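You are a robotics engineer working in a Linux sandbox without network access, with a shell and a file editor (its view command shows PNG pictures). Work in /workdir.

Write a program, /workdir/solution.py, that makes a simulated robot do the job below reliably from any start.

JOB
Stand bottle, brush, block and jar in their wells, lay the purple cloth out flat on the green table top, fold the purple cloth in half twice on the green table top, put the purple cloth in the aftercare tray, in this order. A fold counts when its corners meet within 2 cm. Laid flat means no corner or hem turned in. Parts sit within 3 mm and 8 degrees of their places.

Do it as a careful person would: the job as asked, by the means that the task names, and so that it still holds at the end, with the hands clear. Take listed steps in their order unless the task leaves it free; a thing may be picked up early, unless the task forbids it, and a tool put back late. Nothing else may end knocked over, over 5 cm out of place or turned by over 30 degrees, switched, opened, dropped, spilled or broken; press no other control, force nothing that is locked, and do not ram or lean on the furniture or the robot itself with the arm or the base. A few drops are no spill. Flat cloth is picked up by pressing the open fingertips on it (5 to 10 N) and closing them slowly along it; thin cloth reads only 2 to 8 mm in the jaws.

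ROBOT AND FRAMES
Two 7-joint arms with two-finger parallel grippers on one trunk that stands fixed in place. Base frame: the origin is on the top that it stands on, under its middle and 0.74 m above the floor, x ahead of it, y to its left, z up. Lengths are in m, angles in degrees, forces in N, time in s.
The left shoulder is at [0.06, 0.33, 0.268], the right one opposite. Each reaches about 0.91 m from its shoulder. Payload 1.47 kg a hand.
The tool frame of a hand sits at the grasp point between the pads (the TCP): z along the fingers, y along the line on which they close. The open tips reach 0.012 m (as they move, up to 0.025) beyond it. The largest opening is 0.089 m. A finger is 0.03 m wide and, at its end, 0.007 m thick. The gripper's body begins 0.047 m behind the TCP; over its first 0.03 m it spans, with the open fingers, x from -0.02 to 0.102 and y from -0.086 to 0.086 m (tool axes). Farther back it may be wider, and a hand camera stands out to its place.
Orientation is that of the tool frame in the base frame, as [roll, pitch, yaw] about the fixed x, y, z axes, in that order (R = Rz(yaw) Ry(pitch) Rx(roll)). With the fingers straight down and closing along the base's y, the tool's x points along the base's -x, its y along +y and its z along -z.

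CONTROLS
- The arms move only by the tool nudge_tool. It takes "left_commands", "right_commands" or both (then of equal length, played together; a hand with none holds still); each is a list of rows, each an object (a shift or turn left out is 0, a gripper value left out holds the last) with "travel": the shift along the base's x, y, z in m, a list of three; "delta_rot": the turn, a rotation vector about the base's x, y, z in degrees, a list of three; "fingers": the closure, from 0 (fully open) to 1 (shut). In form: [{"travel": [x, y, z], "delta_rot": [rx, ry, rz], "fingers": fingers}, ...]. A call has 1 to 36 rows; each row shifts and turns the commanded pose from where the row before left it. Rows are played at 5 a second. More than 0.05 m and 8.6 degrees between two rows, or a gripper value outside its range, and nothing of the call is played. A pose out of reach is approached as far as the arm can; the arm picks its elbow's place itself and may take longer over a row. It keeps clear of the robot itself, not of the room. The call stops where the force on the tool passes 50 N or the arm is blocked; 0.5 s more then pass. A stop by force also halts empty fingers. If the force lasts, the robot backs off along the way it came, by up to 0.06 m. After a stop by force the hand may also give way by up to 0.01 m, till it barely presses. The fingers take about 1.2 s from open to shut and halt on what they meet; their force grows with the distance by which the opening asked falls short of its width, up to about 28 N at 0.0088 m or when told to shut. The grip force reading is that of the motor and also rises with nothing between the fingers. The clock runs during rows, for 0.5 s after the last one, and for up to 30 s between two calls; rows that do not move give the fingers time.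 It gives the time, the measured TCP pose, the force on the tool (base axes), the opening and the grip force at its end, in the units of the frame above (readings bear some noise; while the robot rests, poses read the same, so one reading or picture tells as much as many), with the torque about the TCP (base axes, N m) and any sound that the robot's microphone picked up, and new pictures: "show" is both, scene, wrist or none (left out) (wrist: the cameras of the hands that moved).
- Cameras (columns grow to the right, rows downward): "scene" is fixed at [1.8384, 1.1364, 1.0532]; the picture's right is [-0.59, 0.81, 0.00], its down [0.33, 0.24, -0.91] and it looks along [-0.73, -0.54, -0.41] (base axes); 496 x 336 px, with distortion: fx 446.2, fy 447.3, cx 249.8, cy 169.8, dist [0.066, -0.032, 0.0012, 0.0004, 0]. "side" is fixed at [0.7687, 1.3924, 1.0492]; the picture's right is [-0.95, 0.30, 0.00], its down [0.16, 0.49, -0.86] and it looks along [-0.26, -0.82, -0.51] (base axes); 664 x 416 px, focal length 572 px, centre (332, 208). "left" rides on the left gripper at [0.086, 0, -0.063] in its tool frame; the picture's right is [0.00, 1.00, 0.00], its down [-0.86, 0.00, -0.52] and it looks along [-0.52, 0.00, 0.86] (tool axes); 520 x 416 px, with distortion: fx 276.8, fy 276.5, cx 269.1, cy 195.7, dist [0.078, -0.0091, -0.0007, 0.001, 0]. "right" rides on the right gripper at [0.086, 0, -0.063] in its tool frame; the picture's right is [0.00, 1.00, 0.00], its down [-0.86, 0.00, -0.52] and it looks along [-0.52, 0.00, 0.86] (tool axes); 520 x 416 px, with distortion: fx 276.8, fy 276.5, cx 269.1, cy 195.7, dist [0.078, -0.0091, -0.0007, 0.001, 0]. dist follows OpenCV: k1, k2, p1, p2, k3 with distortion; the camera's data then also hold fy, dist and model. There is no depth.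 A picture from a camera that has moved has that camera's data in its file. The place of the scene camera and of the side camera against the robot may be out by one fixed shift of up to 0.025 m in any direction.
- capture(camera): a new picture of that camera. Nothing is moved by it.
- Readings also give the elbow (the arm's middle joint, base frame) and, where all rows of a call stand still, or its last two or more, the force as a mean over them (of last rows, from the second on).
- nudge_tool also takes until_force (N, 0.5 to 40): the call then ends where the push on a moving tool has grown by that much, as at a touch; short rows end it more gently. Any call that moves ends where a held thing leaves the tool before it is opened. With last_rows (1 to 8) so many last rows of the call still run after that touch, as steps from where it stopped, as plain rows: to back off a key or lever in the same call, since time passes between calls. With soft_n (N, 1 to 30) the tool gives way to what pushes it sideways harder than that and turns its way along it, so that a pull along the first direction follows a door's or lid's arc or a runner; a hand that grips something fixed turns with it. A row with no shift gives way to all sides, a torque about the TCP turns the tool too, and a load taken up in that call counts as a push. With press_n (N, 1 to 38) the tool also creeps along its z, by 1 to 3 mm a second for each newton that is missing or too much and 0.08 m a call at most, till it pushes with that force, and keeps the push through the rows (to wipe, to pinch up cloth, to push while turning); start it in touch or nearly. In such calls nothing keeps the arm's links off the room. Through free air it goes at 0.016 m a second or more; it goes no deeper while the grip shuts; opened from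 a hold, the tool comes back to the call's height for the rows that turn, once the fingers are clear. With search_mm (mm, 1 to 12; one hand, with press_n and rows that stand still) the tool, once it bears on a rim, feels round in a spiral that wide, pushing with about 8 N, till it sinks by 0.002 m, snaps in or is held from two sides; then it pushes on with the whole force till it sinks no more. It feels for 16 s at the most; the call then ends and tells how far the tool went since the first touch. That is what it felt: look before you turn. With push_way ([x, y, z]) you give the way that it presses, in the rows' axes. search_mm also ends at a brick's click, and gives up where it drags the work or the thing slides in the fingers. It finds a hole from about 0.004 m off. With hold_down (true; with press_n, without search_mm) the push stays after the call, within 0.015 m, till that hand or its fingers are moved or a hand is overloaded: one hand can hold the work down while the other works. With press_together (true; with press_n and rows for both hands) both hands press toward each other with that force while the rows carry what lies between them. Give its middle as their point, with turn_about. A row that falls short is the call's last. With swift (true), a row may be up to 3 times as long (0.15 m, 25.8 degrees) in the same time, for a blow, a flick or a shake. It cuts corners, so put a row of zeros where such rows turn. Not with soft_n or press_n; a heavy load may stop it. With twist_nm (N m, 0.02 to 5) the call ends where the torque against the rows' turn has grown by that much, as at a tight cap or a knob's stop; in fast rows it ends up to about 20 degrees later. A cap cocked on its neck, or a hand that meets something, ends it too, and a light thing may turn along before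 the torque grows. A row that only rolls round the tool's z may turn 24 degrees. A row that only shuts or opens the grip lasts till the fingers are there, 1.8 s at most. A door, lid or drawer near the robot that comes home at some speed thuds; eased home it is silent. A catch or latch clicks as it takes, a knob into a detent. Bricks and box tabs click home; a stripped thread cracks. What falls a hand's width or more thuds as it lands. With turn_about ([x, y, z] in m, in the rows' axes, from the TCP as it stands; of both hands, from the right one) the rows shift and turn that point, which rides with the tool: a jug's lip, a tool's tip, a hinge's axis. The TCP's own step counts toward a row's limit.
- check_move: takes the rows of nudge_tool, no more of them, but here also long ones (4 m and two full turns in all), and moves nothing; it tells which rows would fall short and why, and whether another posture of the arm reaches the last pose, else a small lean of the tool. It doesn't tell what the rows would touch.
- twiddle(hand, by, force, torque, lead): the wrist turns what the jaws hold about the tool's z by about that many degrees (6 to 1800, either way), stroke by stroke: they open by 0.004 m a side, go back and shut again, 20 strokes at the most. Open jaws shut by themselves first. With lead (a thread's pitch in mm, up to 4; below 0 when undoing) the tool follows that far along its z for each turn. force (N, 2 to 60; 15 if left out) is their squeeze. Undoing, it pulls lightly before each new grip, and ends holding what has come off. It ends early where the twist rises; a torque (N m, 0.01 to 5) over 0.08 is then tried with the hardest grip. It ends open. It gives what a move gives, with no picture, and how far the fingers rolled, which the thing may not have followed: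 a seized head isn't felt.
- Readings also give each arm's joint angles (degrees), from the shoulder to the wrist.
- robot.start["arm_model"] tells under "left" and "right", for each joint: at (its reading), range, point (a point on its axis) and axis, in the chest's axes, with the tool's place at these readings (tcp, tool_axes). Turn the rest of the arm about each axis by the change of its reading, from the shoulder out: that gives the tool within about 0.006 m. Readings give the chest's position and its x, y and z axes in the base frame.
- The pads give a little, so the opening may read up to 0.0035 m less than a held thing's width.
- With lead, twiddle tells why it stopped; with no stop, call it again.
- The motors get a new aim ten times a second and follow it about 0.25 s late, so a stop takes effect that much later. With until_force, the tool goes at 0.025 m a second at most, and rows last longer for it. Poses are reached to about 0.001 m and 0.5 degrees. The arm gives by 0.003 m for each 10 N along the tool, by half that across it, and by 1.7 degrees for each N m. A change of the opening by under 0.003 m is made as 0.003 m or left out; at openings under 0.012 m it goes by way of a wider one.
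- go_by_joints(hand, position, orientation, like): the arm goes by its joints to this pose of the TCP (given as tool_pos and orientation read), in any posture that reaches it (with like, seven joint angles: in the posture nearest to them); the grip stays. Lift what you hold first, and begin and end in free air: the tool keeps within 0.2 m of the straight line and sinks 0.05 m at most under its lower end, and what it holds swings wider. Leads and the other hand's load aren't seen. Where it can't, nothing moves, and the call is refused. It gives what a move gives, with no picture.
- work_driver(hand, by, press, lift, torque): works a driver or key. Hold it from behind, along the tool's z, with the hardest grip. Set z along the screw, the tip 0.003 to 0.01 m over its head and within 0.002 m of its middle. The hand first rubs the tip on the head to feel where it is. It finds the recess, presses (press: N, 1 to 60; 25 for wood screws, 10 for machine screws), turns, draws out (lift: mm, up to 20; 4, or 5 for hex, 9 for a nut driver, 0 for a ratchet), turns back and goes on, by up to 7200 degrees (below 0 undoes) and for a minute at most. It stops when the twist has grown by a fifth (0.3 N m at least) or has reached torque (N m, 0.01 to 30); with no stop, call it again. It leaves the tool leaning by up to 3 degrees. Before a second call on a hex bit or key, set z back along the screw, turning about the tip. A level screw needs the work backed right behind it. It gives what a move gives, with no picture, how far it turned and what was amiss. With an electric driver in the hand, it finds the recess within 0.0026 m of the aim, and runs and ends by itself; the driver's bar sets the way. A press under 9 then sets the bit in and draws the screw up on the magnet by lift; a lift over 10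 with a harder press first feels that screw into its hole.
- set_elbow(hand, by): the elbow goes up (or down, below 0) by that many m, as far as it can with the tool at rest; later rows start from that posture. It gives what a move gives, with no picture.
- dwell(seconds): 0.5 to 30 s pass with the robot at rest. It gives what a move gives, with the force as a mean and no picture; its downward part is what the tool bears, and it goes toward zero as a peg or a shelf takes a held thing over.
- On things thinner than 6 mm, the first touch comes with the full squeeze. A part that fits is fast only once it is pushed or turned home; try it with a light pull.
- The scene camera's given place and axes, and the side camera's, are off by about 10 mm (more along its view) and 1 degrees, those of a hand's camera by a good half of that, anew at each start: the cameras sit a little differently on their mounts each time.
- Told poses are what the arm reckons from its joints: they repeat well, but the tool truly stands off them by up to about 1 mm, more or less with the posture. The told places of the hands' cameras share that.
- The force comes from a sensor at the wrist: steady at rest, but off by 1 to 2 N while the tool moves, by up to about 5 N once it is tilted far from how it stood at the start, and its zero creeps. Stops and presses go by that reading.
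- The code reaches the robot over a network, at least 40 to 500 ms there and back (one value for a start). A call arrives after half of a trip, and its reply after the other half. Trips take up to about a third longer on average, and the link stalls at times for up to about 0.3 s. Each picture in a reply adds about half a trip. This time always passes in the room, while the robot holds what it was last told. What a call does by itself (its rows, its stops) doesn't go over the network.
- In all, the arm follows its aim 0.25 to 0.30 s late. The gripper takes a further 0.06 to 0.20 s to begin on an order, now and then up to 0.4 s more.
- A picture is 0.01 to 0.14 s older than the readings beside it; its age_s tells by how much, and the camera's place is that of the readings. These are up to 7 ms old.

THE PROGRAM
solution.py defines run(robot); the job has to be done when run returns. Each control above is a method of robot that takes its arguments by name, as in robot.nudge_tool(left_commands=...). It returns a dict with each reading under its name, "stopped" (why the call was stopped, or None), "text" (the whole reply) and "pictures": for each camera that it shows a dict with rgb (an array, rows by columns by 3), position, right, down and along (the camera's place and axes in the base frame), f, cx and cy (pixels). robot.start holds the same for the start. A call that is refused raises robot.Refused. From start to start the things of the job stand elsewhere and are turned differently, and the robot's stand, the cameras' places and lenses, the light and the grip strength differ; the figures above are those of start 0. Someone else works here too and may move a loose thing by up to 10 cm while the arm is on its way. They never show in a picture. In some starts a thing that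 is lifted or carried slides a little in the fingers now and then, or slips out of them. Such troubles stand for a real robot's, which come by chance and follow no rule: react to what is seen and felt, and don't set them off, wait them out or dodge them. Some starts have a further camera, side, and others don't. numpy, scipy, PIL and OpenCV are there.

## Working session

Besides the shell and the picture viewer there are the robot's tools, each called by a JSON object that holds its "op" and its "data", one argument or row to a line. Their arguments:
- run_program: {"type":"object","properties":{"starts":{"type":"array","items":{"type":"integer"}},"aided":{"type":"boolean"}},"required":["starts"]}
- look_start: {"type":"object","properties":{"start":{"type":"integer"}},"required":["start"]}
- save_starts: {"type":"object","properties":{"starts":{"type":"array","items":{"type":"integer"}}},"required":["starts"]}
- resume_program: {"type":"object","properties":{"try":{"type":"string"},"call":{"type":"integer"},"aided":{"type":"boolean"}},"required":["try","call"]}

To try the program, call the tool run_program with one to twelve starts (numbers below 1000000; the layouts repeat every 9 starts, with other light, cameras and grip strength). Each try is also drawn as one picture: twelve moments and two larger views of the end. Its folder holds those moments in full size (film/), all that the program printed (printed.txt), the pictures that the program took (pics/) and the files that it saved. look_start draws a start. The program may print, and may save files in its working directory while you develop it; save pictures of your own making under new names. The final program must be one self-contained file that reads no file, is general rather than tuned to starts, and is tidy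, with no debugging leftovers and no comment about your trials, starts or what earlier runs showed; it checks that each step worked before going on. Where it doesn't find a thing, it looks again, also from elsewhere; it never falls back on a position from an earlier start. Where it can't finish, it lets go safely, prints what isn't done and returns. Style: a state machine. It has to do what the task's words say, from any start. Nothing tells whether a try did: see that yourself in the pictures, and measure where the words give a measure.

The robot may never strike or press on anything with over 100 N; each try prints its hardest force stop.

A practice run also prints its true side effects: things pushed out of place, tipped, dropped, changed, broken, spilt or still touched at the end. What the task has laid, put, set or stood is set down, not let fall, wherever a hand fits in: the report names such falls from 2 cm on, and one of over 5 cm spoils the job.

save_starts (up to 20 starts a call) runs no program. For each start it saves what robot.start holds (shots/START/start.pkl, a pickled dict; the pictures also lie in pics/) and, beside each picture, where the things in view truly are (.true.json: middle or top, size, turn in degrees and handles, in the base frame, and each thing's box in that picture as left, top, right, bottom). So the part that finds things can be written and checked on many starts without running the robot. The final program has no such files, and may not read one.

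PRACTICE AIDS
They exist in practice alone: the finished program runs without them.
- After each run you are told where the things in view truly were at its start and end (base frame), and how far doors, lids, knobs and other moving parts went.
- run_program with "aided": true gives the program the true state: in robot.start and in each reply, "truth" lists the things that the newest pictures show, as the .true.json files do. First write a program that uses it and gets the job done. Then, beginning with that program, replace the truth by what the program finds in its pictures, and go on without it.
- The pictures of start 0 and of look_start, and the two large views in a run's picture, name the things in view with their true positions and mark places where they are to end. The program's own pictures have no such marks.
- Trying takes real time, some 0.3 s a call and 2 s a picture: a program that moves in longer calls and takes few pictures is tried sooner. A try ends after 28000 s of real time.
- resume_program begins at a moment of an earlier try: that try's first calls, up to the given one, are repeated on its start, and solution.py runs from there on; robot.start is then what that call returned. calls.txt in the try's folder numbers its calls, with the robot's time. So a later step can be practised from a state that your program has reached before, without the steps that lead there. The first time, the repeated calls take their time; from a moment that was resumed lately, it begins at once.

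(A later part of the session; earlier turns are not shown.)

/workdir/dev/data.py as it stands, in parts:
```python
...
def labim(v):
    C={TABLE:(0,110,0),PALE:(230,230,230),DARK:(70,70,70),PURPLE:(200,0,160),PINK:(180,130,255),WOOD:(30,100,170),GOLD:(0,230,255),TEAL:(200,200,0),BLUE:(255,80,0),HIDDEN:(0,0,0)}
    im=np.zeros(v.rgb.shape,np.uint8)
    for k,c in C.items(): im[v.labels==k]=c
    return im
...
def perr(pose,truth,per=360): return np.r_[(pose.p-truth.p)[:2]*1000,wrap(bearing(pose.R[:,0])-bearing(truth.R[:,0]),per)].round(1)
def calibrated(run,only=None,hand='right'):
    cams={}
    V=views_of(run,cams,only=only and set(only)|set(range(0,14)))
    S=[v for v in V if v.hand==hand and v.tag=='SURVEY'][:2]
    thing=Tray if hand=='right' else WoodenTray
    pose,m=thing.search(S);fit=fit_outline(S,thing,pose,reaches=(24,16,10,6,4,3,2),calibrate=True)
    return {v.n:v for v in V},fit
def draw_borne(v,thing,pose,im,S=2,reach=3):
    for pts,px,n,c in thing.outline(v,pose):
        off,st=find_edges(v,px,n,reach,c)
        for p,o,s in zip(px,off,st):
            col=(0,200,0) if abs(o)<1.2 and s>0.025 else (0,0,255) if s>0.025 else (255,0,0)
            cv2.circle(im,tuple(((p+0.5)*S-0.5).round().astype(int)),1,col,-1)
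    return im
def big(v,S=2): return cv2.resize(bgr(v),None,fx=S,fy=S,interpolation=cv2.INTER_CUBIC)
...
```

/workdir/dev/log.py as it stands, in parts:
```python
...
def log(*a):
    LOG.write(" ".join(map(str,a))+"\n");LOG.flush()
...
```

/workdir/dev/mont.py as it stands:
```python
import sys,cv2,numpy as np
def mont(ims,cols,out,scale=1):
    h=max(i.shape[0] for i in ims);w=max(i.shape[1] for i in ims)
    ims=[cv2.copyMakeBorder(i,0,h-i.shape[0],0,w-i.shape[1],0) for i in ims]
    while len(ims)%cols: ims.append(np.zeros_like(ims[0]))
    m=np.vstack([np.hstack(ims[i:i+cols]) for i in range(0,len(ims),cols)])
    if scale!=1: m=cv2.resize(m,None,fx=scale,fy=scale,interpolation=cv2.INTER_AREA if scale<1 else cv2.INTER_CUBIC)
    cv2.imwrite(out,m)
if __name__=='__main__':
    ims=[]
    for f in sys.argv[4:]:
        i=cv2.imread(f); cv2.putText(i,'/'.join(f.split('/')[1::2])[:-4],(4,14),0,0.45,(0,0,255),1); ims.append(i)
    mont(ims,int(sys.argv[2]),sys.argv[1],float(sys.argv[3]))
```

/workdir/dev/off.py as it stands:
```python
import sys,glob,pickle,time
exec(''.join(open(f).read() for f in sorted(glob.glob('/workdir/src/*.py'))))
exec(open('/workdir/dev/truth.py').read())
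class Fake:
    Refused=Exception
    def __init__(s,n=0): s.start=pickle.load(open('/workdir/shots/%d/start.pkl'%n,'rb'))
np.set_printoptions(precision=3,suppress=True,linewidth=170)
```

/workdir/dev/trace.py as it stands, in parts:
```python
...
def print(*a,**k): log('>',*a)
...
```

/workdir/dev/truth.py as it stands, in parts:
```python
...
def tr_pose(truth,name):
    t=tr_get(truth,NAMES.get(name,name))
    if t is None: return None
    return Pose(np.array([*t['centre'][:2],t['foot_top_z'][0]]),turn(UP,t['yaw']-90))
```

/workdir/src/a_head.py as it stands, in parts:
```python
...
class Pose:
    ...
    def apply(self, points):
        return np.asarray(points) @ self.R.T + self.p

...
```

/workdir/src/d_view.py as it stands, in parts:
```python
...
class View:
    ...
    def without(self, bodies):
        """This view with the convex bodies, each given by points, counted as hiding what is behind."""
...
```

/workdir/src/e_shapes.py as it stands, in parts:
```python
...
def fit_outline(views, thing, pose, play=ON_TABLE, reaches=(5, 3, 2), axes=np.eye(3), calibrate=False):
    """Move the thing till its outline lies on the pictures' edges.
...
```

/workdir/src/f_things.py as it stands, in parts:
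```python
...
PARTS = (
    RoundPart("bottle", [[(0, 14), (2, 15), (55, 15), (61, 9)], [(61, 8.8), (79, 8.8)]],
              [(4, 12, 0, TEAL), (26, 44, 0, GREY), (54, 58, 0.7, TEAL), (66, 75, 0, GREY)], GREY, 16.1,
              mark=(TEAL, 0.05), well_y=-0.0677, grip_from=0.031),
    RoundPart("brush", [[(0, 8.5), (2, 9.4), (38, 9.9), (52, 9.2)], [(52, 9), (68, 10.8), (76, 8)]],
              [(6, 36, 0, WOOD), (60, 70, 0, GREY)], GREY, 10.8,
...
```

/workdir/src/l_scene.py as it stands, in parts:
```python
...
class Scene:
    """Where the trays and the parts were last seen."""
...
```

```bash
cd /workdir && cat src/d_view.py src/e_shapes.py
```

```text
# ---------------------------------------------------------------- pictures

# Colours, as bits so that they can be joined, and their log(R/G), log(B/G) against the table's.
TABLE, PALE, DARK, PURPLE, PINK, WOOD, GOLD, TEAL, BLUE, HIDDEN = (1 << k for k in range(10))
GREY = PALE | DARK
TINTS = ((TABLE, (0.0, 0.0)), (TABLE, (-0.1, -0.04)), (PALE, (0.15, 0.04)), (PALE, (0.13, 0.16)),
         (PURPLE, (0.38, 0.47)), (PINK, (0.54, 0.2)), (WOOD, (0.39, -0.27)), (WOOD, (0.6, -0.55)),
         (GOLD, (0.2, -0.4)), (GOLD, (0.35, -0.9)), (TEAL, (-0.45, 0.15)), (BLUE, (0.0, 0.27)))


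class Camera:
    """A hand's camera: its told seat in the tool frame, the correction to it, and the table's tint."""

    def __init__(self, picture, tool):
        axes = np.array([picture["right"], picture["down"], picture["along"]], float).T
        told = Pose(np.array(picture["position"], float), Rotation.from_matrix(axes).as_matrix())
        self.seat = tool.inverse() @ told
        self.mount = np.zeros(6)
        self.tint = None

    def over(self, point, height, yaw, tilt=31.0):
        """The hand pose that shows the point clear of the fingers, from `height` above the table."""
        R = hand_axes(yaw, tilt)
        along = R @ self.seat.R @ (0, -0.17, 1)
        return Pose(at_height(point, 0) + along * height / along[2] - R @ self.seat.p, R)


class View:
    """A hand camera's picture, with a colour label for each pixel."""

    def __init__(self, picture, camera, tool, opening):
        self.rgb = np.asarray(picture["rgb"])
        self.camera, self.tool, self.opening = camera, tool, opening
        self.focal = np.array([picture["f"], picture.get("fy", picture["f"])], float)
        self.centre = np.array([picture["cx"], picture["cy"]], float)
        self.lens = np.array(picture.get("dist", [0.0] * 5), float)
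        self.smooth = cv2.GaussianBlur(self.rgb.astype(np.float32), (0, 0), 0.8)
        self.tint, self.colour, fingers = self.colours()
        self.labels = np.where(fingers, HIDDEN, self.colour)

    @property
    def pose(self):
        return self.tool @ self.camera.seat.nudged(self.camera.mount)

    def project(self, points):
        local = self.pose.local(points)
        depth = np.maximum(local[..., 2], 1e-3)
        x, y = np.clip(local[..., 0] / depth, -9, 9), np.clip(local[..., 1] / depth, -9, 9)
        k1, k2, p1, p2, k3 = self.lens
        r2 = x * x + y * y
        near = np.minimum(r2, 2.0)
        gain = 1 + near * (k1 + near * (k2 + near * k3))
        bent = np.stack([x * gain + 2 * p1 * x * y + p2 * (r2 + 2 * x * x),
                         y * gain + p1 * (r2 + 2 * y * y) + 2 * p2 * x * y], -1)
        return bent * self.focal + self.centre

    def on_plane(self, pixels, z):
        """Where the rays through these pixels meet the level plane at height z."""
        matrix = np.array([[self.focal[0], 0, self.centre[0]], [0, self.focal[1], self.centre[1]], UP])
        flat = cv2.undistortPoints(np.asarray(pixels, float).reshape(-1, 1, 2), matrix, self.lens)[:, 0]
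        rays = np.c_[flat, np.ones(len(flat))] @ self.pose.R.T
        return self.pose.p + rays * ((z - self.pose.p[2]) / np.minimum(rays[:, 2], -1e-3))[:, None]

    def label_at(self, pixels):
        column, row = np.round(pixels[..., 0]).astype(int), np.round(pixels[..., 1]).astype(int)
        height, width = self.labels.shape
        inside = (column >= 0) & (column < width) & (row >= 0) & (row < height)
        return np.where(inside, self.labels[row.clip(0, height - 1), column.clip(0, width - 1)], HIDDEN)

    def without(self, bodies):
        """This view with the convex bodies, each given by points, counted as hiding what is behind."""
        hidden = np.zeros(self.labels.shape, np.uint8)
        for points in bodies:
            points = points[self.pose.local(points)[:, 2] > 0.01]
            if len(points):
                cv2.fillConvexPoly(hidden, cv2.convexHull(self.project(points).astype(np.int32)), 1)
        view = copy.copy(self)
        view.labels = np.where(cv2.dilate(hidden, np.ones((5, 5))) > 0, HIDDEN, self.labels)
        return view

    def between_fingers(self):
        """This view for a thing in the hand, which the fingers do not hide."""
        view = copy.copy(self)
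        view.labels = self.colour
        return view

    def colours(self):
        logs = np.log(self.smooth + 6)
        tint, light = logs[..., (0, 2)] - logs[..., 1:2], logs[..., 1]
        if self.camera.tint is None:
            self.camera.tint = self.table_tint(tint, light)
        tint = tint - self.camera.tint
        nearest = np.argmin([((tint - typical) ** 2).sum(-1) for _, typical in TINTS], 0)
        labels = np.array([label for label, _ in TINTS])[nearest]
        labels[(labels == TABLE) & (self.smooth[..., 0] > 246)] = PALE
        lit = (labels == TABLE) & (light > np.median(light) - 0.6)
        usual = np.median(light[lit]) if lit.mean() > 0.02 else np.median(light)
        slate = np.linalg.norm(tint - (0.13, 0.16), axis=-1) < 0.07
        labels[(labels == PALE) & (light < usual - np.where(slate, 0.35, 0.7))] = DARK
        labels[(labels & (PINK | PURPLE) > 0) & (light < usual - 0.9) & (tint.sum(-1) < 0.65)] = DARK
        return tint, labels, self.fingers(light < usual - 1.0)

    def table_tint(self, tint, light):
        """The commonest tint of the bright pixels that show the table's plane."""
        grid = block_points(np.linspace(*TABLE_X, 70), np.linspace(*TABLE_Y, 90), (0,))
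        column, row = np.round(self.project(grid)).astype(int).T
        seen = (column >= 0) & (column < light.shape[1]) & (row >= 0) & (row < light.shape[0])
        samples = tint[row[seen], column[seen]][light[row[seen], column[seen]] > np.median(light) - 0.3]
        usual = np.array([-0.1, -0.14])
        for reach in (0.14, 0.1, 0.07):
            usual = np.median(samples[np.linalg.norm(samples - usual, axis=1) < reach], 0)
        return usual

    def fingers(self, black):
        """The pixels that the hand's own fingers hide."""
        half, tip = self.opening / 2, tip_reach(self.opening)
        zone = np.zeros(black.shape, np.uint8)
        for side in (-1, 1):
            pad = block_points((-0.016, 0.016), (half, half + 0.009), (tip,))
            root = block_points((-0.016, 0.016), (half, half + 0.035), (tip - 0.04, tip - 0.07))
            corners = self.project(self.tool.apply(np.vstack([pad, root]) * (1, side, 1)))
            cv2.fillConvexPoly(zone, cv2.convexHull(corners.astype(np.int32)), 1)
        core = cv2.erode(zone, np.ones((25, 25))) > 0
        rim = (cv2.dilate(zone, np.ones((31, 31))) > 0) & black
        return cv2.dilate((core | rim).astype(np.uint8), np.ones((7, 7))) > 0


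# ---------------------------------------------------------------- finding a known shape

@dataclass(frozen=True, eq=False)
class Skin:
    """Points on a thing's surface, their normals, and the colours that each may show."""
    points: np.ndarray
    normals: np.ndarray
    colours: np.ndarray

    @staticmethod
    def of(*patches):
        return Skin(np.vstack([points for points, _, _ in patches]),
                    np.vstack([np.broadcast_to(normal, points.shape) for points, normal, _ in patches]),
                    np.concatenate([np.full(len(points), colours) for points, _, colours in patches]))

    def above(self, z):
        keep = self.points[:, 2] > z
        return Skin(self.points[keep], self.normals[keep], self.colours[keep])

    def match(self, views, p, R, covers=0, unseen=0.2):
        """For each pose, from 0 to 1, how well the views show these colours.

        Pixels of the colours in `covers` may lie over the thing and say nothing about it;
        a colour none of whose points is in sight counts as `unseen`.
        """
        points = self.points @ R.transpose(0, 2, 1) + p[:, None]
        normals = self.normals @ R.transpose(0, 2, 1)
        seen = hits = 0.0
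        for view in views:
            labels = view.label_at(view.project(points))
            facing = np.sum(normals * unit(view.pose.p - points), -1)
            weight = np.clip(facing - 0.15, 0, 1) * (labels & (HIDDEN | covers) == 0)
            seen, hits = seen + weight, hits + weight * (labels & self.colours > 0)
        groups = self.colours[:, None] == np.unique(self.colours)
        shares = (hits @ groups + 0.5 * unseen) / (seen @ groups + 0.5)
        return np.exp(np.log(shares).mean(1))

    def search(self, views, p, R, reach, level=True, **how):
        """The best pose near the given ones, and its match; with `level`, at their height and tilt."""
        if not len(p):
            return None, 0.0
        rng = np.random.default_rng(0)
        play = np.array([reach, reach, 0, 0, 0, 0.2] if level else [reach] * 3 + [0.2] * 3)
        for keep, scale in ((60, 1.0), (30, 0.5), (15, 0.25), (8, 0.12), (8, 0.06)):
            for _ in range(1 if level else 3):
                best = np.argsort(-self.match(views, p, R, **how))[:keep].repeat(12)
                spread = scale * play * rng.normal(size=(len(best), 6)) * (np.arange(len(best)) % 12 > 0)[:, None]
                p, R = p[best] + spread[:, :3], Rotation.from_rotvec(spread[:, 3:]).as_matrix() @ R[best]
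        matches = self.match(views, p, R, **how)
        return Pose(p[matches.argmax()], R[matches.argmax()]), float(matches.max())


def over_table(points):
    x, y = points[..., 0], points[..., 1]
    return (TABLE_X[0] < x) & (x < TABLE_X[1] + 0.01) & (TABLE_Y[0] < y) & (y < TABLE_Y[1])


def blobs(views, colours, z, count=4, within=over_table):
    """Where the largest patches of these colours lie, were they at height z."""
    spots = []
    for view in views:
        mask = cv2.morphologyEx((view.labels & colours > 0).astype(np.uint8), cv2.MORPH_OPEN, np.ones((3, 3)))
        _, _, stats, centres = cv2.connectedComponentsWithStats(mask)
        if len(centres) > 1:
            points = view.on_plane(centres[1:][np.argsort(-stats[1:, cv2.CC_STAT_AREA])], z)
            spots += list(points[within(points)][:count])
    return np.reshape(spots, (-1, 3))


def poses_around(spots, anchor, rest, yaws):
    """Poses, turned by the yaws from the axes `rest`, that put the thing's `anchor` on each spot."""
    R = np.array([turn(UP, yaw) @ rest for yaw in yaws])
    return (spots[:, None] - R @ anchor).reshape(-1, 3), np.tile(R, (len(spots), 1, 1))


def rim_of(view, pose, vertices):
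    """The vertices of a convex body that make its outline in the view, in order."""
    if view.pose.local(pose.apply(vertices))[:, 2].min() < 0.01:
        return vertices[:0]
    pixels = view.project(pose.apply(vertices)).astype(np.float32)
    return vertices[cv2.convexHull(pixels, returnPoints=False)[:, 0]]


def loop_samples(view, pose, loop):
    """Points a few pixels apart on a closed loop, with their pixels and the outward normals."""
    ring = np.vstack([loop, loop[:1]])
    drawn = view.project(pose.apply(ring))
    lengths = np.r_[0, np.cumsum(np.linalg.norm(np.diff(drawn, axis=0), axis=1))]
    along = np.linspace(0, lengths[-1], int(np.clip(lengths[-1] / 3, 12, 200)), endpoint=False) + 1
    points, ahead = (np.stack([np.interp(at, lengths, axis) for axis in ring.T], 1)
                     for at in (along, along + 0.2))
    pixels = view.project(pose.apply(points))
    tangents = unit(view.project(pose.apply(ahead)) - pixels)
    winding = np.sign(cv2.contourArea(drawn.astype(np.float32), oriented=True))
    return points, pixels, winding * tangents[:, ::-1] * (1, -1)


def find_edges(view, pixels, normals, reach, contrast):
    """The offset of the clearest edge along each normal, and its strength.

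    `contrast` is the change of colour from outside to inside; None takes any change, and one
    that sums to zero takes a change of tint whatever the shading.
    """
    steps = np.arange(-reach - 1, reach + 1.1, 0.5)
    lines = (pixels[:, None] + steps[:, None] * normals[:, None]).astype(np.float32)
    profile = cv2.remap(view.smooth, lines[..., 0], lines[..., 1], cv2.INTER_LINEAR,
                        borderMode=cv2.BORDER_REPLICATE)
    if contrast is not None and sum(contrast) == 0:
        profile = 2 * profile / (profile.mean(2, keepdims=True) + 5)
    else:
        profile = profile / (profile.mean((1, 2), keepdims=True) + 15)
    change = profile[:, :-2] - profile[:, 2:]
    slope = np.linalg.norm(change, axis=-1) if contrast is None else change @ unit(np.array(contrast))
    peak = (slope[:, 1:-1] >= slope[:, :-2]) & (slope[:, 1:-1] > slope[:, 2:])
    best = (slope[:, 1:-1] * peak * np.exp(-0.5 * (steps[2:-2] / reach) ** 2)).argmax(1)
    row = np.arange(len(best))
    before, top, after = (slope[row, best + k] for k in range(3))
    offsets = steps[2:-2][best] + 0.25 * (before - after) / np.minimum(before - 2 * top + after, -1e-9)
    return offsets, top * peak[row, best]


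@dataclass(frozen=True, eq=False)
class Fit:
    """A fitted pose, the share of its outline that the pictures bear out, and the points seen."""
    pose: Pose
    support: float
    count: int


ON_TABLE = (0.01, 0.01, 0.0, 0.0, 0.0, 8.0)
ANY_WAY = (0.004, 0.004, 0.004, 6.0, 6.0, 6.0)
MOUNT_PLAY = np.array([0.004, 0.004, 0.007, 0.5, 0.5, 0.5])


def fit_outline(views, thing, pose, play=ON_TABLE, reaches=(5, 3, 2), axes=np.eye(3), calibrate=False):
    """Move the thing till its outline lies on the pictures' edges.

    `play` is how far it may shift and turn in `axes`.  With `calibrate`, the camera's place on
    its mount is found too, from the fingers' outline and views from several sides.
    """
    play, camera = np.array(play), views[0].camera
    frame = Pose(pose.p, axes)
    inner = frame.inverse() @ pose

    def placed(x):
        if calibrate:
            camera.mount = x[6:] * MOUNT_PLAY
        return frame.nudged(x[:6] * play) @ inner

    def misses(x):
        now = placed(x)
        return np.concatenate([np.sum((view.project((fixed or now).apply(points)) - edge) * normals, 1)
                               for view, fixed, points, edge, normals in pairs])

    def residuals(x):
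        gaps = misses(x) * weights / (0.3 * reach)
        return np.r_[np.sign(gaps) * np.sqrt(np.log1p(gaps ** 2)), 0.7 * x]

    x = np.r_[np.zeros(6), camera.mount / MOUNT_PLAY] if calibrate else np.zeros(6)
    for reach in reaches:
        pairs, weights = [], np.zeros(0)
        for view in views:
            lines = [(None, *line) for line in thing.outline(view, placed(x))]
            lines += [(view.tool, *line) for line in finger_outline(view)] if calibrate else []
            for fixed, points, pixels, normals, contrast in lines:
                offsets, strength = find_edges(view, pixels, normals, reach, contrast)
                pairs.append((view, fixed, points, pixels + offsets[:, None] * normals, normals))
                weights = np.r_[weights, np.clip(strength / 0.05, 0, 1)]
        if len(weights) < 10:
            return Fit(pose, 0.0, 0)
        x = optimize.least_squares(residuals, x, max_nfev=15, xtol=1e-3, ftol=1e-4).x
    borne = (np.abs(misses(x)) < 1.2) & (weights > 0.5)
    return Fit(placed(x), float(borne.mean()), len(borne))


def calibrate_on(views, thing):
    """Find the thing and the camera's place on its mount together, from several first guesses."""
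    camera = views[0].camera
    best = (0.8, None, camera.mount)
    for guess in np.vstack([block_points((0,), (0,), (0, 0.012, -0.012)),
                            block_points((-0.006, 0.006), (-0.006, 0.006), (-0.006, 0.006))]):
        camera.mount = np.r_[guess, 0, 0, 0]
        pose, match = thing.search(views)
        if match > 0.6:
            fit = fit_outline(views, thing, pose, reaches=(24, 16, 10, 6, 4, 3, 2), calibrate=True)
            best = max(best, (fit.support, fit.pose, camera.mount), key=rating)
        if best[0] > 0.92:
            break
    _, pose, camera.mount = best
    return pose


def finger_outline(view):
    """Samples on the straight edges of the open fingers, as visible_samples gives them."""
    edges = np.array([[(15, 3.5, -0.35), (15, 7, -0.35)], [(8, 0.7, 0), (-10, 0.7, 0)],
                      [(-15, 0.63, -6), (-15, 0.63, -25)], [(15, 8.2, -3), (15, 8.2, -11)]]) / 1000
    samples = []
    for side in (-1, 1):
        ends = (edges + (0, view.opening / 2, tip_reach(view.opening))) * (1, side, 1)
        middle = view.project(view.tool.apply(ends.mean((0, 1))))
        for start, end in ends:
            points = np.linspace(start, end, 6)
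            pixels = view.project(view.tool.apply(points))
            normal = unit(pixels[-1] - pixels[0])[::-1] * (1, -1)
            normal *= np.sign(normal @ (pixels[0] - middle))
            samples.append((points, pixels, np.tile(normal, (6, 1)), (-1, -1, -1)))
    return samples


def visible_samples(view, pose, loop, contrast, covers=0, outside=(), inside=()):
    """The loop's samples, less those under the fingers or the colours `covers`.

    Only samples that appear outside, or inside, the other loops given are kept.
    """
    if len(loop) < 3:
        return []
    points, pixels, normals = loop_samples(view, pose, loop)
    keep = np.ones(len(points), bool)
    for offset in (-3, 0, 3):
        keep &= view.label_at(pixels + offset * normals) & (HIDDEN | covers) == 0
    for others, side in ((outside, -1), (inside, 1)):
        for other in filter(len, others):
            drawn = view.project(pose.apply(other)).astype(np.float32)
            keep &= side * np.array([cv2.pointPolygonTest(drawn, tuple(p), True) for p in pixels]) > 0.8
    return [(points[keep], pixels[keep], normals[keep], contrast)] if keep.any() else []
```

```bash
cd /workdir && cat src/f_things.py; cat dev/data.py | head -90
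```

```text
# ---------------------------------------------------------------- the things of the job

def rectangle(half_x, half_y, z):
    return block_points((-half_x, half_x), (-half_y, half_y), (z,))


def frame_points(half_x, half_y, z):
    """Points along the sides of a level rectangle."""
    xs, ys = np.linspace(-half_x, half_x, 7), np.linspace(-half_y, half_y, 5)
    return np.vstack([block_points(xs, (-half_y, half_y), (z,)), block_points((-half_x, half_x), ys, (z,))])


def circle(radius, z, count):
    return np.array([radius * heading(angle) + z * UP for angle in np.arange(count) * 360 / count])


class WoodenTray:
    size = (0.33, 0.2, 0.018)
    floor = 0.006
    body = np.vstack([rectangle(0.1647, 0.1, 0), rectangle(0.1652, 0.1005, 0.0163)])
    skin = Skin.of((frame_points(0.155, 0.09, 0.012), UP, WOOD), (frame_points(0.08, 0.04, floor), UP, WOOD),
                   (frame_points(0.178, 0.113, floor), UP, TABLE))

    @classmethod
    def outline(cls, view, pose):
        return visible_samples(view, pose, rim_of(view, pose, cls.body), (1, 0, -1), PURPLE)

    @classmethod
    def search(cls, views):
        around = block_points((-0.04, 0, 0.04), (-0.04, 0, 0.04), (0,))
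        spots = (blobs(views, WOOD, cls.floor, 1)[:, None] + around).reshape(-1, 3)
        return cls.skin.search(views, *poses_around(spots, cls.floor * UP, np.eye(3), range(0, 180, 15)), 0.02, covers=PURPLE)


class Tray:
    """The aftercare tray; its x axis points from the wells to the cloth's compartment."""
    size = (0.258, 0.194, 0.028)
    floor, insert_top = 0.004, 0.0258
    wells_x, compartment_x = -0.092, 0.032
    body = np.vstack([rectangle(0.1255, 0.0935, 0), rectangle(0.1272, 0.0952, 0.003),
                      rectangle(0.1292, 0.0971, 0.0253), rectangle(0.128, 0.0959, 0.028)])
    skin = Skin.of((block_points((-0.119, -0.065), np.linspace(-0.085, 0.085, 9), (insert_top,)), UP, DARK),
                   (frame_points(0.075, 0.08, 0.016) + (0.04, 0, 0), UP, PALE),
                   (frame_points(0.14, 0.108, 0.014), UP, TABLE))

    @classmethod
    def outline(cls, view, pose):
        """The tray against the table, the dark insert against the tray, and the wells' mouths."""
        eye, (back, front), half = pose.local(view.pose.p), (cls.wells_x - 0.032, cls.wells_x + 0.032), 0.092
        rear, left, right = np.where([eye[0] < back, eye[1] > half, eye[1] < -half], 0.0272, cls.insert_top)
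        foot = cls.floor if eye[0] > front else cls.insert_top
        insert = np.array([(back, -half, rear), (back, half, rear), (back, half, left), (front, half, left),
                           (front, half, foot), (front, -half, foot), (front, -half, right), (back, -half, right)])
        covers = PURPLE | PINK | TEAL | GOLD | WOOD
        samples = (visible_samples(view, pose, rim_of(view, pose, cls.body), (1, -1, 0), covers)
                   + visible_samples(view, pose, insert, (-1, -1, -1), covers,
                                     inside=[rim_of(view, pose, rectangle(0.127, 0.095, 0.0272))]))
        for part in PARTS:
            mouth, bottom = (rim_of(view, pose, part.well + (cls.wells_x, part.well_y, z))
                             for z in (cls.insert_top, cls.floor))
            samples += visible_samples(view, pose, mouth, (1, 1, 1), covers, inside=[bottom])
            samples += visible_samples(view, pose, mouth, (-1, -1, -1), covers, outside=[bottom])
        return samples

    @classmethod
    def boxes(cls, pose):
        """The insert and the compartment's three outer walls."""
        walls = [((-0.0945, 0), (0.069, 0.194)), ((0.1265, 0), (0.005, 0.194)),
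                 ((0, -0.0945), (0.258, 0.005)), ((0, 0.0945), (0.258, 0.005))]
        return [Box(pose @ Pose(at_height(at, 0), np.eye(3)), (*size, cls.size[2])) for at, size in walls]

    @classmethod
    def search(cls, views):
        anchor = np.array([cls.wells_x, 0, cls.insert_top])
        spots = blobs(views, DARK, cls.insert_top, 2)
        return cls.skin.search(views, *poses_around(spots, anchor, np.eye(3), range(0, 360, 10)), 0.015, covers=PURPLE)


class Part:
    """A part; its frame has the origin in the middle of its foot and z along its axis.

    It is told by its `mark`, a colour and the height at which that is seen.  The fingertips
    grip it from `grip_from` upward.  `well` is the outline of its well.
    """

    def __init__(self, name, size, skin, well, mark, well_y, grip_from):
        self.name, self.size, self.skin, self.well = name, size, skin, well
        self.mark, self.well_y, self.grip_from = mark, well_y, grip_from
        x, y, z = size
        self.corners = block_points((-x / 2, 0, x / 2), (-y / 2, 0, y / 2), np.linspace(0, z, 4))

    def seat(self, tray):
        return tray @ Pose(np.array([Tray.wells_x, self.well_y, Tray.floor]), np.eye(3))

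    def middle(self, pose):
        return pose.apply(self.size[2] / 2 * UP)

    def rests(self, lying):
        """Ways to look for it: its axes, the headings to try, a colour, the point that shows it, a skin."""
        colours, along = self.mark
        if lying:
            return [(turn((1, 0, 0), 90), range(start, start + 90, 15), colours, along * UP, self.skin)
                    for start in range(0, 360, 90)]
        return [(np.eye(3), (0,) if self.round else range(0, 180, 15), colours, along * UP, self.skin)]

    def search(self, views, floor, within, lying=False):
        """The merit and pose of the best fit, standing or else lying on the floor at that height."""
        around = block_points((-0.01, 0, 0.01), (-0.01, 0, 0.01), (0,))
        found = []
        for rest, yaws, colours, anchor, skin in self.rests(lying):
            height = floor + ((anchor - self.corners) @ rest[2]).max()
            spots = (blobs(views, colours, height, 6, within)[:, None] + around).reshape(-1, 3)
            pose, _ = skin.search(views, *poses_around(spots, anchor, rest, yaws), 0.006, unseen=0.45)
            found.append(self.rated(views, pose, 0.05 * lying + 0.25 * (skin is not self.skin), skin=skin))
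        return max(found, key=rating)

    def search_leaning(self, views):
        """The same for any attitude; it takes views from two places."""
        colours, along = self.mark
        spots = np.vstack([blobs(views, colours, z, 3) for z in (0.01, 0.025, 0.04, 0.055)])
        rests = [turn(axis, tilt) for axis in np.eye(3)[:1 if self.round else 2] for tilt in (10, 35, 60, 85, 110)]
        found = []
        for start in range(0, 360, 90):
            poses = [poses_around(spots, along * UP, rest, range(start, start + 90, 22)) for rest in rests]
            pose, _ = self.skin.search(views, *map(np.vstack, zip(*poses)), 0.006, level=False, unseen=0.45)
            found.append(self.rated(views, pose, 0.17, ANY_WAY))
        return max(found, key=rating)

    def rated(self, views, pose, doubt=0.0, play=ON_TABLE, skin=None):
        """The merit of a likely pose, 0 if it does not convince, and that pose refined."""
        def match(at):
            return (skin or self.skin).match(views, at.p[None], at.R[None], unseen=0.45)[0]

        fit = pose and match(pose) > 0.35 and fit_outline(views, self, pose, play, (6, 4, 3, 2))
        merit = fit and fit.count > 25 and fit.support > 0.5 and match(fit.pose) + fit.support - doubt
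        return (merit, fit.pose) if merit and merit > 1.15 else (0.0, None)


class RoundPart(Part):
    """A turned part, from convex `pieces` of (z, radius) and `bands` of (z, z, slope, colours), in mm."""
    round = True

    def __init__(self, name, pieces, bands, top, well_radius, **rest):
        self.bodies = [np.vstack([circle(r / 1000, z / 1000, 40) for z, r in piece]) for piece in pieces]
        profile = np.vstack(pieces) / 1000
        height, radius = profile.max(0)
        patches = [(circle(0.6 * profile[-1, 1], height, 8), UP, top)]
        patches += [(circle(np.interp(z / 1000, *profile.T), z / 1000, 10), circle(1, slope, 10), colours)
                    for *ends, slope, colours in bands for z in ends]
        super().__init__(name, (2 * radius, 2 * radius, height), Skin.of(*patches),
                         circle(well_radius / 1000, 0, 40), **rest)

    def box(self, pose):
        return Box(pose, self.size, self.size[0] / 2)

    def outline(self, view, pose):
        rims = [rim_of(view, pose, body) for body in self.bodies]
        return [line for k, rim in enumerate(rims)
                for line in visible_samples(view, pose, rim, None, outside=rims[:k] + rims[k + 1:])]


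class Jar(RoundPart):
    """Seen from straight above it is just its lid, which may be white with glare."""

    def rests(self, lying):
        radius, height, shine = self.size[0] / 2, self.size[2], GOLD | WOOD | PALE
        lid = Skin.of((circle(0.8 * radius, height, 12), UP, shine), (circle(1.4 * radius, height, 12), UP, TABLE))
        return super().rests(lying) + ([] if lying else [(np.eye(3), (0,), shine, height * UP, lid)])


class Block(Part):
    """The buffing block: pink all round, but for its two broad grey faces."""
    round = False

    def __init__(self, name, **rest):
        xs, ys, zs = (-0.01, 0, 0.01), (-0.004, 0.004), (0.01, 0.03, 0.05)
        ends = [(block_points(xs, ys, (z,)), side * UP, PINK) for z, side in ((0.06, 1), (0, -1))]
        sides = [(block_points((0.015 * side,), ys, zs), (side, 0, 0), PINK) for side in (-1, 1)]
        faces = [(block_points(xs, (0.008 * side,), zs), (0, side, 0), GREY | TABLE) for side in (-1, 1)]
        super().__init__(name, (0.03, 0.016, 0.06), Skin.of(*ends, *sides, *faces),
                         rectangle(0.016, 0.009, 0), **rest)

    def rests(self, lying):
        if not lying:
            return super().rests(lying)
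        face, round_it = (frame_points(0.015 + d, 0.03 + d, 0.008)[:, (0, 2, 1)] + 0.03 * UP for d in (-0.004, 0.006))
        flat = Skin.of((face, (0, 1, 0), PALE), (round_it, (0, 1, 0), TABLE | PINK | DARK))
        return [(turn((0, 1, 0), -90), range(0, 180, 15), PINK, np.array([0.015, 0, 0.03]), self.skin),
                (turn((1, 0, 0), 90), range(0, 180, 15), PALE | PINK, np.array([0, 0.008, 0.03]), flat),
                (turn((1, 0, 0), 90), range(0, 360, 15), PINK, np.array([0.015, 0, 0.03]), self.skin)]

    def box(self, pose):
        return Box(pose, self.size)

    def outline(self, view, pose):
        eye, xs, zs = pose.local(view.pose.p), (-0.0148, 0.0148), (0.0005, 0.0582)
        body = block_points(xs, (-0.008, 0.008), zs)
        pink = [rim_of(view, pose, body[body[:, axis] == end]) for axis, ends in ((0, xs), (2, zs))
                for end, side in zip(ends, (-1, 1)) if side * (eye[axis] - end) > 0.02]
        lines = visible_samples(view, pose, rim_of(view, pose, body), None, outside=pink)
        return lines + [line for k, rim in enumerate(pink) for line in
                        visible_samples(view, pose, rim, (1, -1, 0), outside=pink[:k] + pink[k + 1:])]


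@dataclass(frozen=True, eq=False)
class Portion:
    """A thing of which only the outline inside a box, in its own frame, is to count."""
    thing: object
    low: tuple = (-1, -1, -1)
    high: tuple = (1, 1, 1)

    def outline(self, view, pose):
        return [(points[kept], pixels[kept], normals[kept], contrast)
                for points, pixels, normals, contrast in self.thing.outline(view, pose)
                for kept in [((points > self.low) & (points < self.high)).all(1)] if kept.any()]


PARTS = (
    RoundPart("bottle", [[(0, 14), (2, 15), (55, 15), (61, 9)], [(61, 8.8), (79, 8.8)]],
              [(4, 12, 0, TEAL), (26, 44, 0, GREY), (54, 58, 0.7, TEAL), (66, 75, 0, GREY)], GREY, 16.1,
              mark=(TEAL, 0.05), well_y=-0.0677, grip_from=0.031),
    RoundPart("brush", [[(0, 8.5), (2, 9.4), (38, 9.9), (52, 9.2)], [(52, 9), (68, 10.8), (76, 8)]],
              [(6, 36, 0, WOOD), (60, 70, 0, GREY)], GREY, 10.8,
              mark=(WOOD, 0.03), well_y=-0.0252, grip_from=0.036),
    Block("block", mark=(PINK, 0.055), well_y=0.012, grip_from=0.031),
    Jar("jar", [[(0, 20), (30, 20.4), (42, 20.4)]],
        [(8, 22, 0, GREY | TABLE), (34, 39, 0.3, GOLD | WOOD)], GOLD | WOOD | PALE, 21.2,
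        mark=(GOLD | WOOD, 0.04), well_y=0.0615, grip_from=0.0275),
)


exec(open('/workdir/dev/off.py').read())
sys.path.insert(0,'/workdir/dev')
from mont import mont
def load(f,cams):
    v=pickle.load(open(f,'rb'));h=v['cam'];r=v['last']
    tool=Pose(np.array(r[h+'_tool_pos'],float),Rotation.from_euler('xyz',r[h+'_orientation'],degrees=True).as_matrix())
    cams.setdefault(h,None)
    if cams[h] is None: cams[h]=Camera(v['pic'],tool)
    w=View(v['pic'],cams[h],tool,r[h+'_grip_width']);w.truth=v['truth'];w.hand=h;w.tag=v['tag'];w.n=v['n'];w.file=f
    return w
def views_of(run,cams=None,skip=0,only=None):
    cams={} if cams is None else cams
    F=[f for f in sorted(glob.glob('/workdir/runs/%s/v*.pkl'%run)) if f.endswith(('left.pkl','right.pkl'))][skip:]
    return [load(f,cams) for f in F if only is None or int(f.split('/v')[-1].split('_')[0]) in only]
def labim(v):
    C={TABLE:(0,110,0),PALE:(230,230,230),DARK:(70,70,70),PURPLE:(200,0,160),PINK:(180,130,255),WOOD:(30,100,170),GOLD:(0,230,255),TEAL:(200,200,0),BLUE:(255,80,0),HIDDEN:(0,0,0)}
    im=np.zeros(v.rgb.shape,np.uint8)
    for k,c in C.items(): im[v.labels==k]=c
    return im
def bgr(v): return np.ascontiguousarray(v.rgb[...,::-1])
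def draw(v,thing,pose,im=None,col=(0,0,255),S=1):
    if im is None: im=cv2.resize(bgr(v),None,fx=S,fy=S,interpolation=cv2.INTER_CUBIC)
    for pts,px,n,c in thing.outline(v,pose):
        for p in px: cv2.circle(im,tuple(((p+0.5)*S-0.5).round().astype(int)),0 if S<3 else 1,col,-1)
    return im
def perr(pose,truth,per=360): return np.r_[(pose.p-truth.p)[:2]*1000,wrap(bearing(pose.R[:,0])-bearing(truth.R[:,0]),per)].round(1)
def calibrated(run,only=None,hand='right'):
    cams={}
    V=views_of(run,cams,only=only and set(only)|set(range(0,14)))
    S=[v for v in V if v.hand==hand and v.tag=='SURVEY'][:2]
    thing=Tray if hand=='right' else WoodenTray
    pose,m=thing.search(S);fit=fit_outline(S,thing,pose,reaches=(24,16,10,6,4,3,2),calibrate=True)
    return {v.n:v for v in V},fit
def draw_borne(v,thing,pose,im,S=2,reach=3):
    for pts,px,n,c in thing.outline(v,pose):
        off,st=find_edges(v,px,n,reach,c)
        for p,o,s in zip(px,off,st):
            col=(0,200,0) if abs(o)<1.2 and s>0.025 else (0,0,255) if s>0.025 else (255,0,0)
            cv2.circle(im,tuple(((p+0.5)*S-0.5).round().astype(int)),1,col,-1)
    return im
def big(v,S=2): return cv2.resize(bgr(v),None,fx=S,fy=S,interpolation=cv2.INTER_CUBIC)
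def draw_patch(v,c,S=2,z=0.002):
    im=big(v,S)
    for p in v.project(c.outline+z*UP)[::2]: cv2.circle(im,tuple(((p+0.5)*S-0.5).round().astype(int)),1,(0,0,255),-1)
    for p in v.project(c.corners+z*UP): cv2.circle(im,tuple(((p+0.5)*S-0.5).round().astype(int)),6,(0,255,255),1)
    return im
def job_at(run,n=None,hand='right'):
    """A Job whose rig stands as at capture n of the run, with the true trays."""
    F=sorted(glob.glob('/workdir/runs/%s/v*.pkl'%run))
    f=F[-1] if n is None else [f for f in F if int(f.split('/v')[-1].split('_')[0])==n][0]
    d=pickle.load(open(f,'rb'));j=Job(Fake(0));j.rig.reading=d['last'];j.rig.aim={h:j.rig.pose(h) for h in HANDS}
    for g in F[:F.index(f)+1]:
        T=pickle.load(open(g,'rb'))['truth'] or []
        j.scene.tray=tr_pose(T,'aftercare tray') or j.scene.tray
        for t in T:
            if 'tray' in t['name'] and t['name']!='aftercare tray' and 'centre' in t: j.scene.board=tr_pose(T,t['name'])
    j.scene.seated=set(PARTS);j.scene.edge=0.544
    j.view=load(f,{});j.cloth=Patch.seen_in(j.view)
    return j
```

```bash
cd /workdir && grep -n "tray is not where" -B12 runs/078_start65/log.txt | cut -c1-170 | grep -v "nudge" | head -70
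```

```text
37-  #24 capture right GRIP_PART
38-> foot 0.0 0 [0. 0. 0.]
39-> in hand [0.93, 0.94]
40-STATE CARRY_PART 60.9 n 24
43-STATE SEAT_PART 66.5 n 26
44-  #27 capture right SEAT_PART
45-> in hand [0.9, 0.91]
46-> slide [ 0.004  -0.0001 -0.0014] [-0.0037 -4.2377 -0.0138]
47-> foot 0.92 60 [-0.0001 -0.0016  0.    ]
48:> SEAT_PART: the tray is not where it was
--
149-  #82 capture right GRIP_PART
150-> foot 0.88 51 [ 0.0004 -0.001   0.    ]
151-> in hand [0.88, 0.88]
152-STATE CARRY_PART 192.0 n 82
155-STATE SEAT_PART 197.3 n 84
156-  #85 capture right SEAT_PART
157-> in hand [0.64, 0.85]
158-> slide [ 0.0004 -0.      0.0017] [-0.      0.1168 -0.0002]
159-> foot 0.69 51 [-0.0003  0.0018  0.    ]
160:> SEAT_PART: the tray is not where it was
--
190-  #103 capture right GRIP_PART
191-> foot 0.9 51 [-0.0002  0.0003  0.    ]
192-> in hand [0.92, 0.9]
193-STATE CARRY_PART 233.6 n 103
196-STATE SEAT_PART 238.8 n 105
197-  #106 capture right SEAT_PART
198-> in hand [0.87, 0.87]
199-> slide [ 0.0005 -0.     -0.0005] [0.     0.2222 0.0008]
200-> foot 0.98 51 [-0.      0.0003  0.    ]
201:> SEAT_PART: the tray is not where it was
--
231-  #124 capture right GRIP_PART
232-> foot 0.94 51 [ 0.0004 -0.0009  0.    ]
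233-> in hand [0.89, 0.89]
234-STATE CARRY_PART 276.2 n 124
237-STATE SEAT_PART 281.5 n 126
238-  #127 capture right SEAT_PART
239-> in hand [0.81, 0.81]
240-> slide [ 0.0007 -0.     -0.0006] [0.    0.126 0.   ]
241-> foot 0.98 51 [0.     0.0005 0.    ]
242:> SEAT_PART: the tray is not where it was
--
272-  #145 capture right GRIP_PART
273-> foot 0.88 51 [ 0.0003 -0.0006  0.    ]
274-> in hand [0.89, 0.89]
275-STATE CARRY_PART 318.2 n 145
278-STATE SEAT_PART 323.4 n 147
279-  #148 capture right SEAT_PART
280-> in hand [0.54, 0.87]
281-> slide [ 0.0005 -0.      0.0034] [-0.      0.179   0.0009]
282-> foot 0.96 49 [-0.      0.0001  0.    ]
283:> SEAT_PART: the tray is not where it was
```

```bash
cd /workdir && cat > dev/t_m1.py <<'E'
exec(open('/workdir/dev/data.py').read())
ims=[]
for run,ns in (('078_start65',(27,85,106)),('078_start60',None),('078_start66',None)):
    if ns is None:
        L=open('/workdir/runs/%s/log.txt'%run).read().split('\n');ns=[]
        for i,l in enumerate(L):
            if 'tray is not where' in l:
                ns.append([int(x.split('#')[1].split()[0]) for x in L[:i] if 'capture' in x][-1])
    V,fit=calibrated(run,ns)
    for n in ns:
        v=V[n];sc=Scene();sc.tray=fit.pose
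        T=v.truth
        poses={p:tr_pose(T,p.name) for p in PARTS}
        print(run,n,[k.name for k,p in poses.items() if p])
        bodies=[p.apply(k.corners) for k,p in poses.items() if p]
        w=v.without(bodies)
        f=fit_outline([w],Tray,fit.pose,reaches=(10,6,3,2))
        print(run,n,round(f.support,2),f.count,perr(f.pose,fit.pose))
        im=draw_borne(w,Tray,f.pose,big(v,1),1)
        ims.append(im);ims.append(labim(w))
cv2.imwrite('/workdir/tmp/m.png',np.vstack([np.hstack(ims[i:i+4]) for i in range(0,len(ims)-3,4)])[::1,::1])
print(len(ims))
E
python3 dev/t_m1.py; cat dev/truth.py | head -40
```

```text
078_start65 27 ['bottle', 'brush', 'block', 'jar']
078_start65 27 0.21 252 [ 0.2 -5.3 -2.5]
078_start65 85 ['bottle', 'brush', 'block', 'jar']
078_start65 85 0.18 283 [1.4 5.4 2.8]
078_start65 106 ['bottle', 'brush', 'block', 'jar']
078_start65 106 0.16 291 [-0.9  2.2  1.1]
078_start60 56 ['bottle', 'brush', 'block', 'jar']
078_start60 56 0.57 293 [-1.9 -1.9  0.2]
078_start66 106 ['bottle', 'brush', 'block', 'jar']
078_start66 106 0.59 292 [ 0.3 -2.6 -0.5]
10
NAMES={'bottle':'chain wash bottle','brush':'chain brush','block':'buffing block','jar':'polish jar'}
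def tr_get(truth,name):
    for t in truth:
        if t['name']==name and 'centre' in t: return t
def tr_pose(truth,name):
    t=tr_get(truth,NAMES.get(name,name))
    if t is None: return None
    return Pose(np.array([*t['centre'][:2],t['foot_top_z'][0]]),turn(UP,t['yaw']-90))
```

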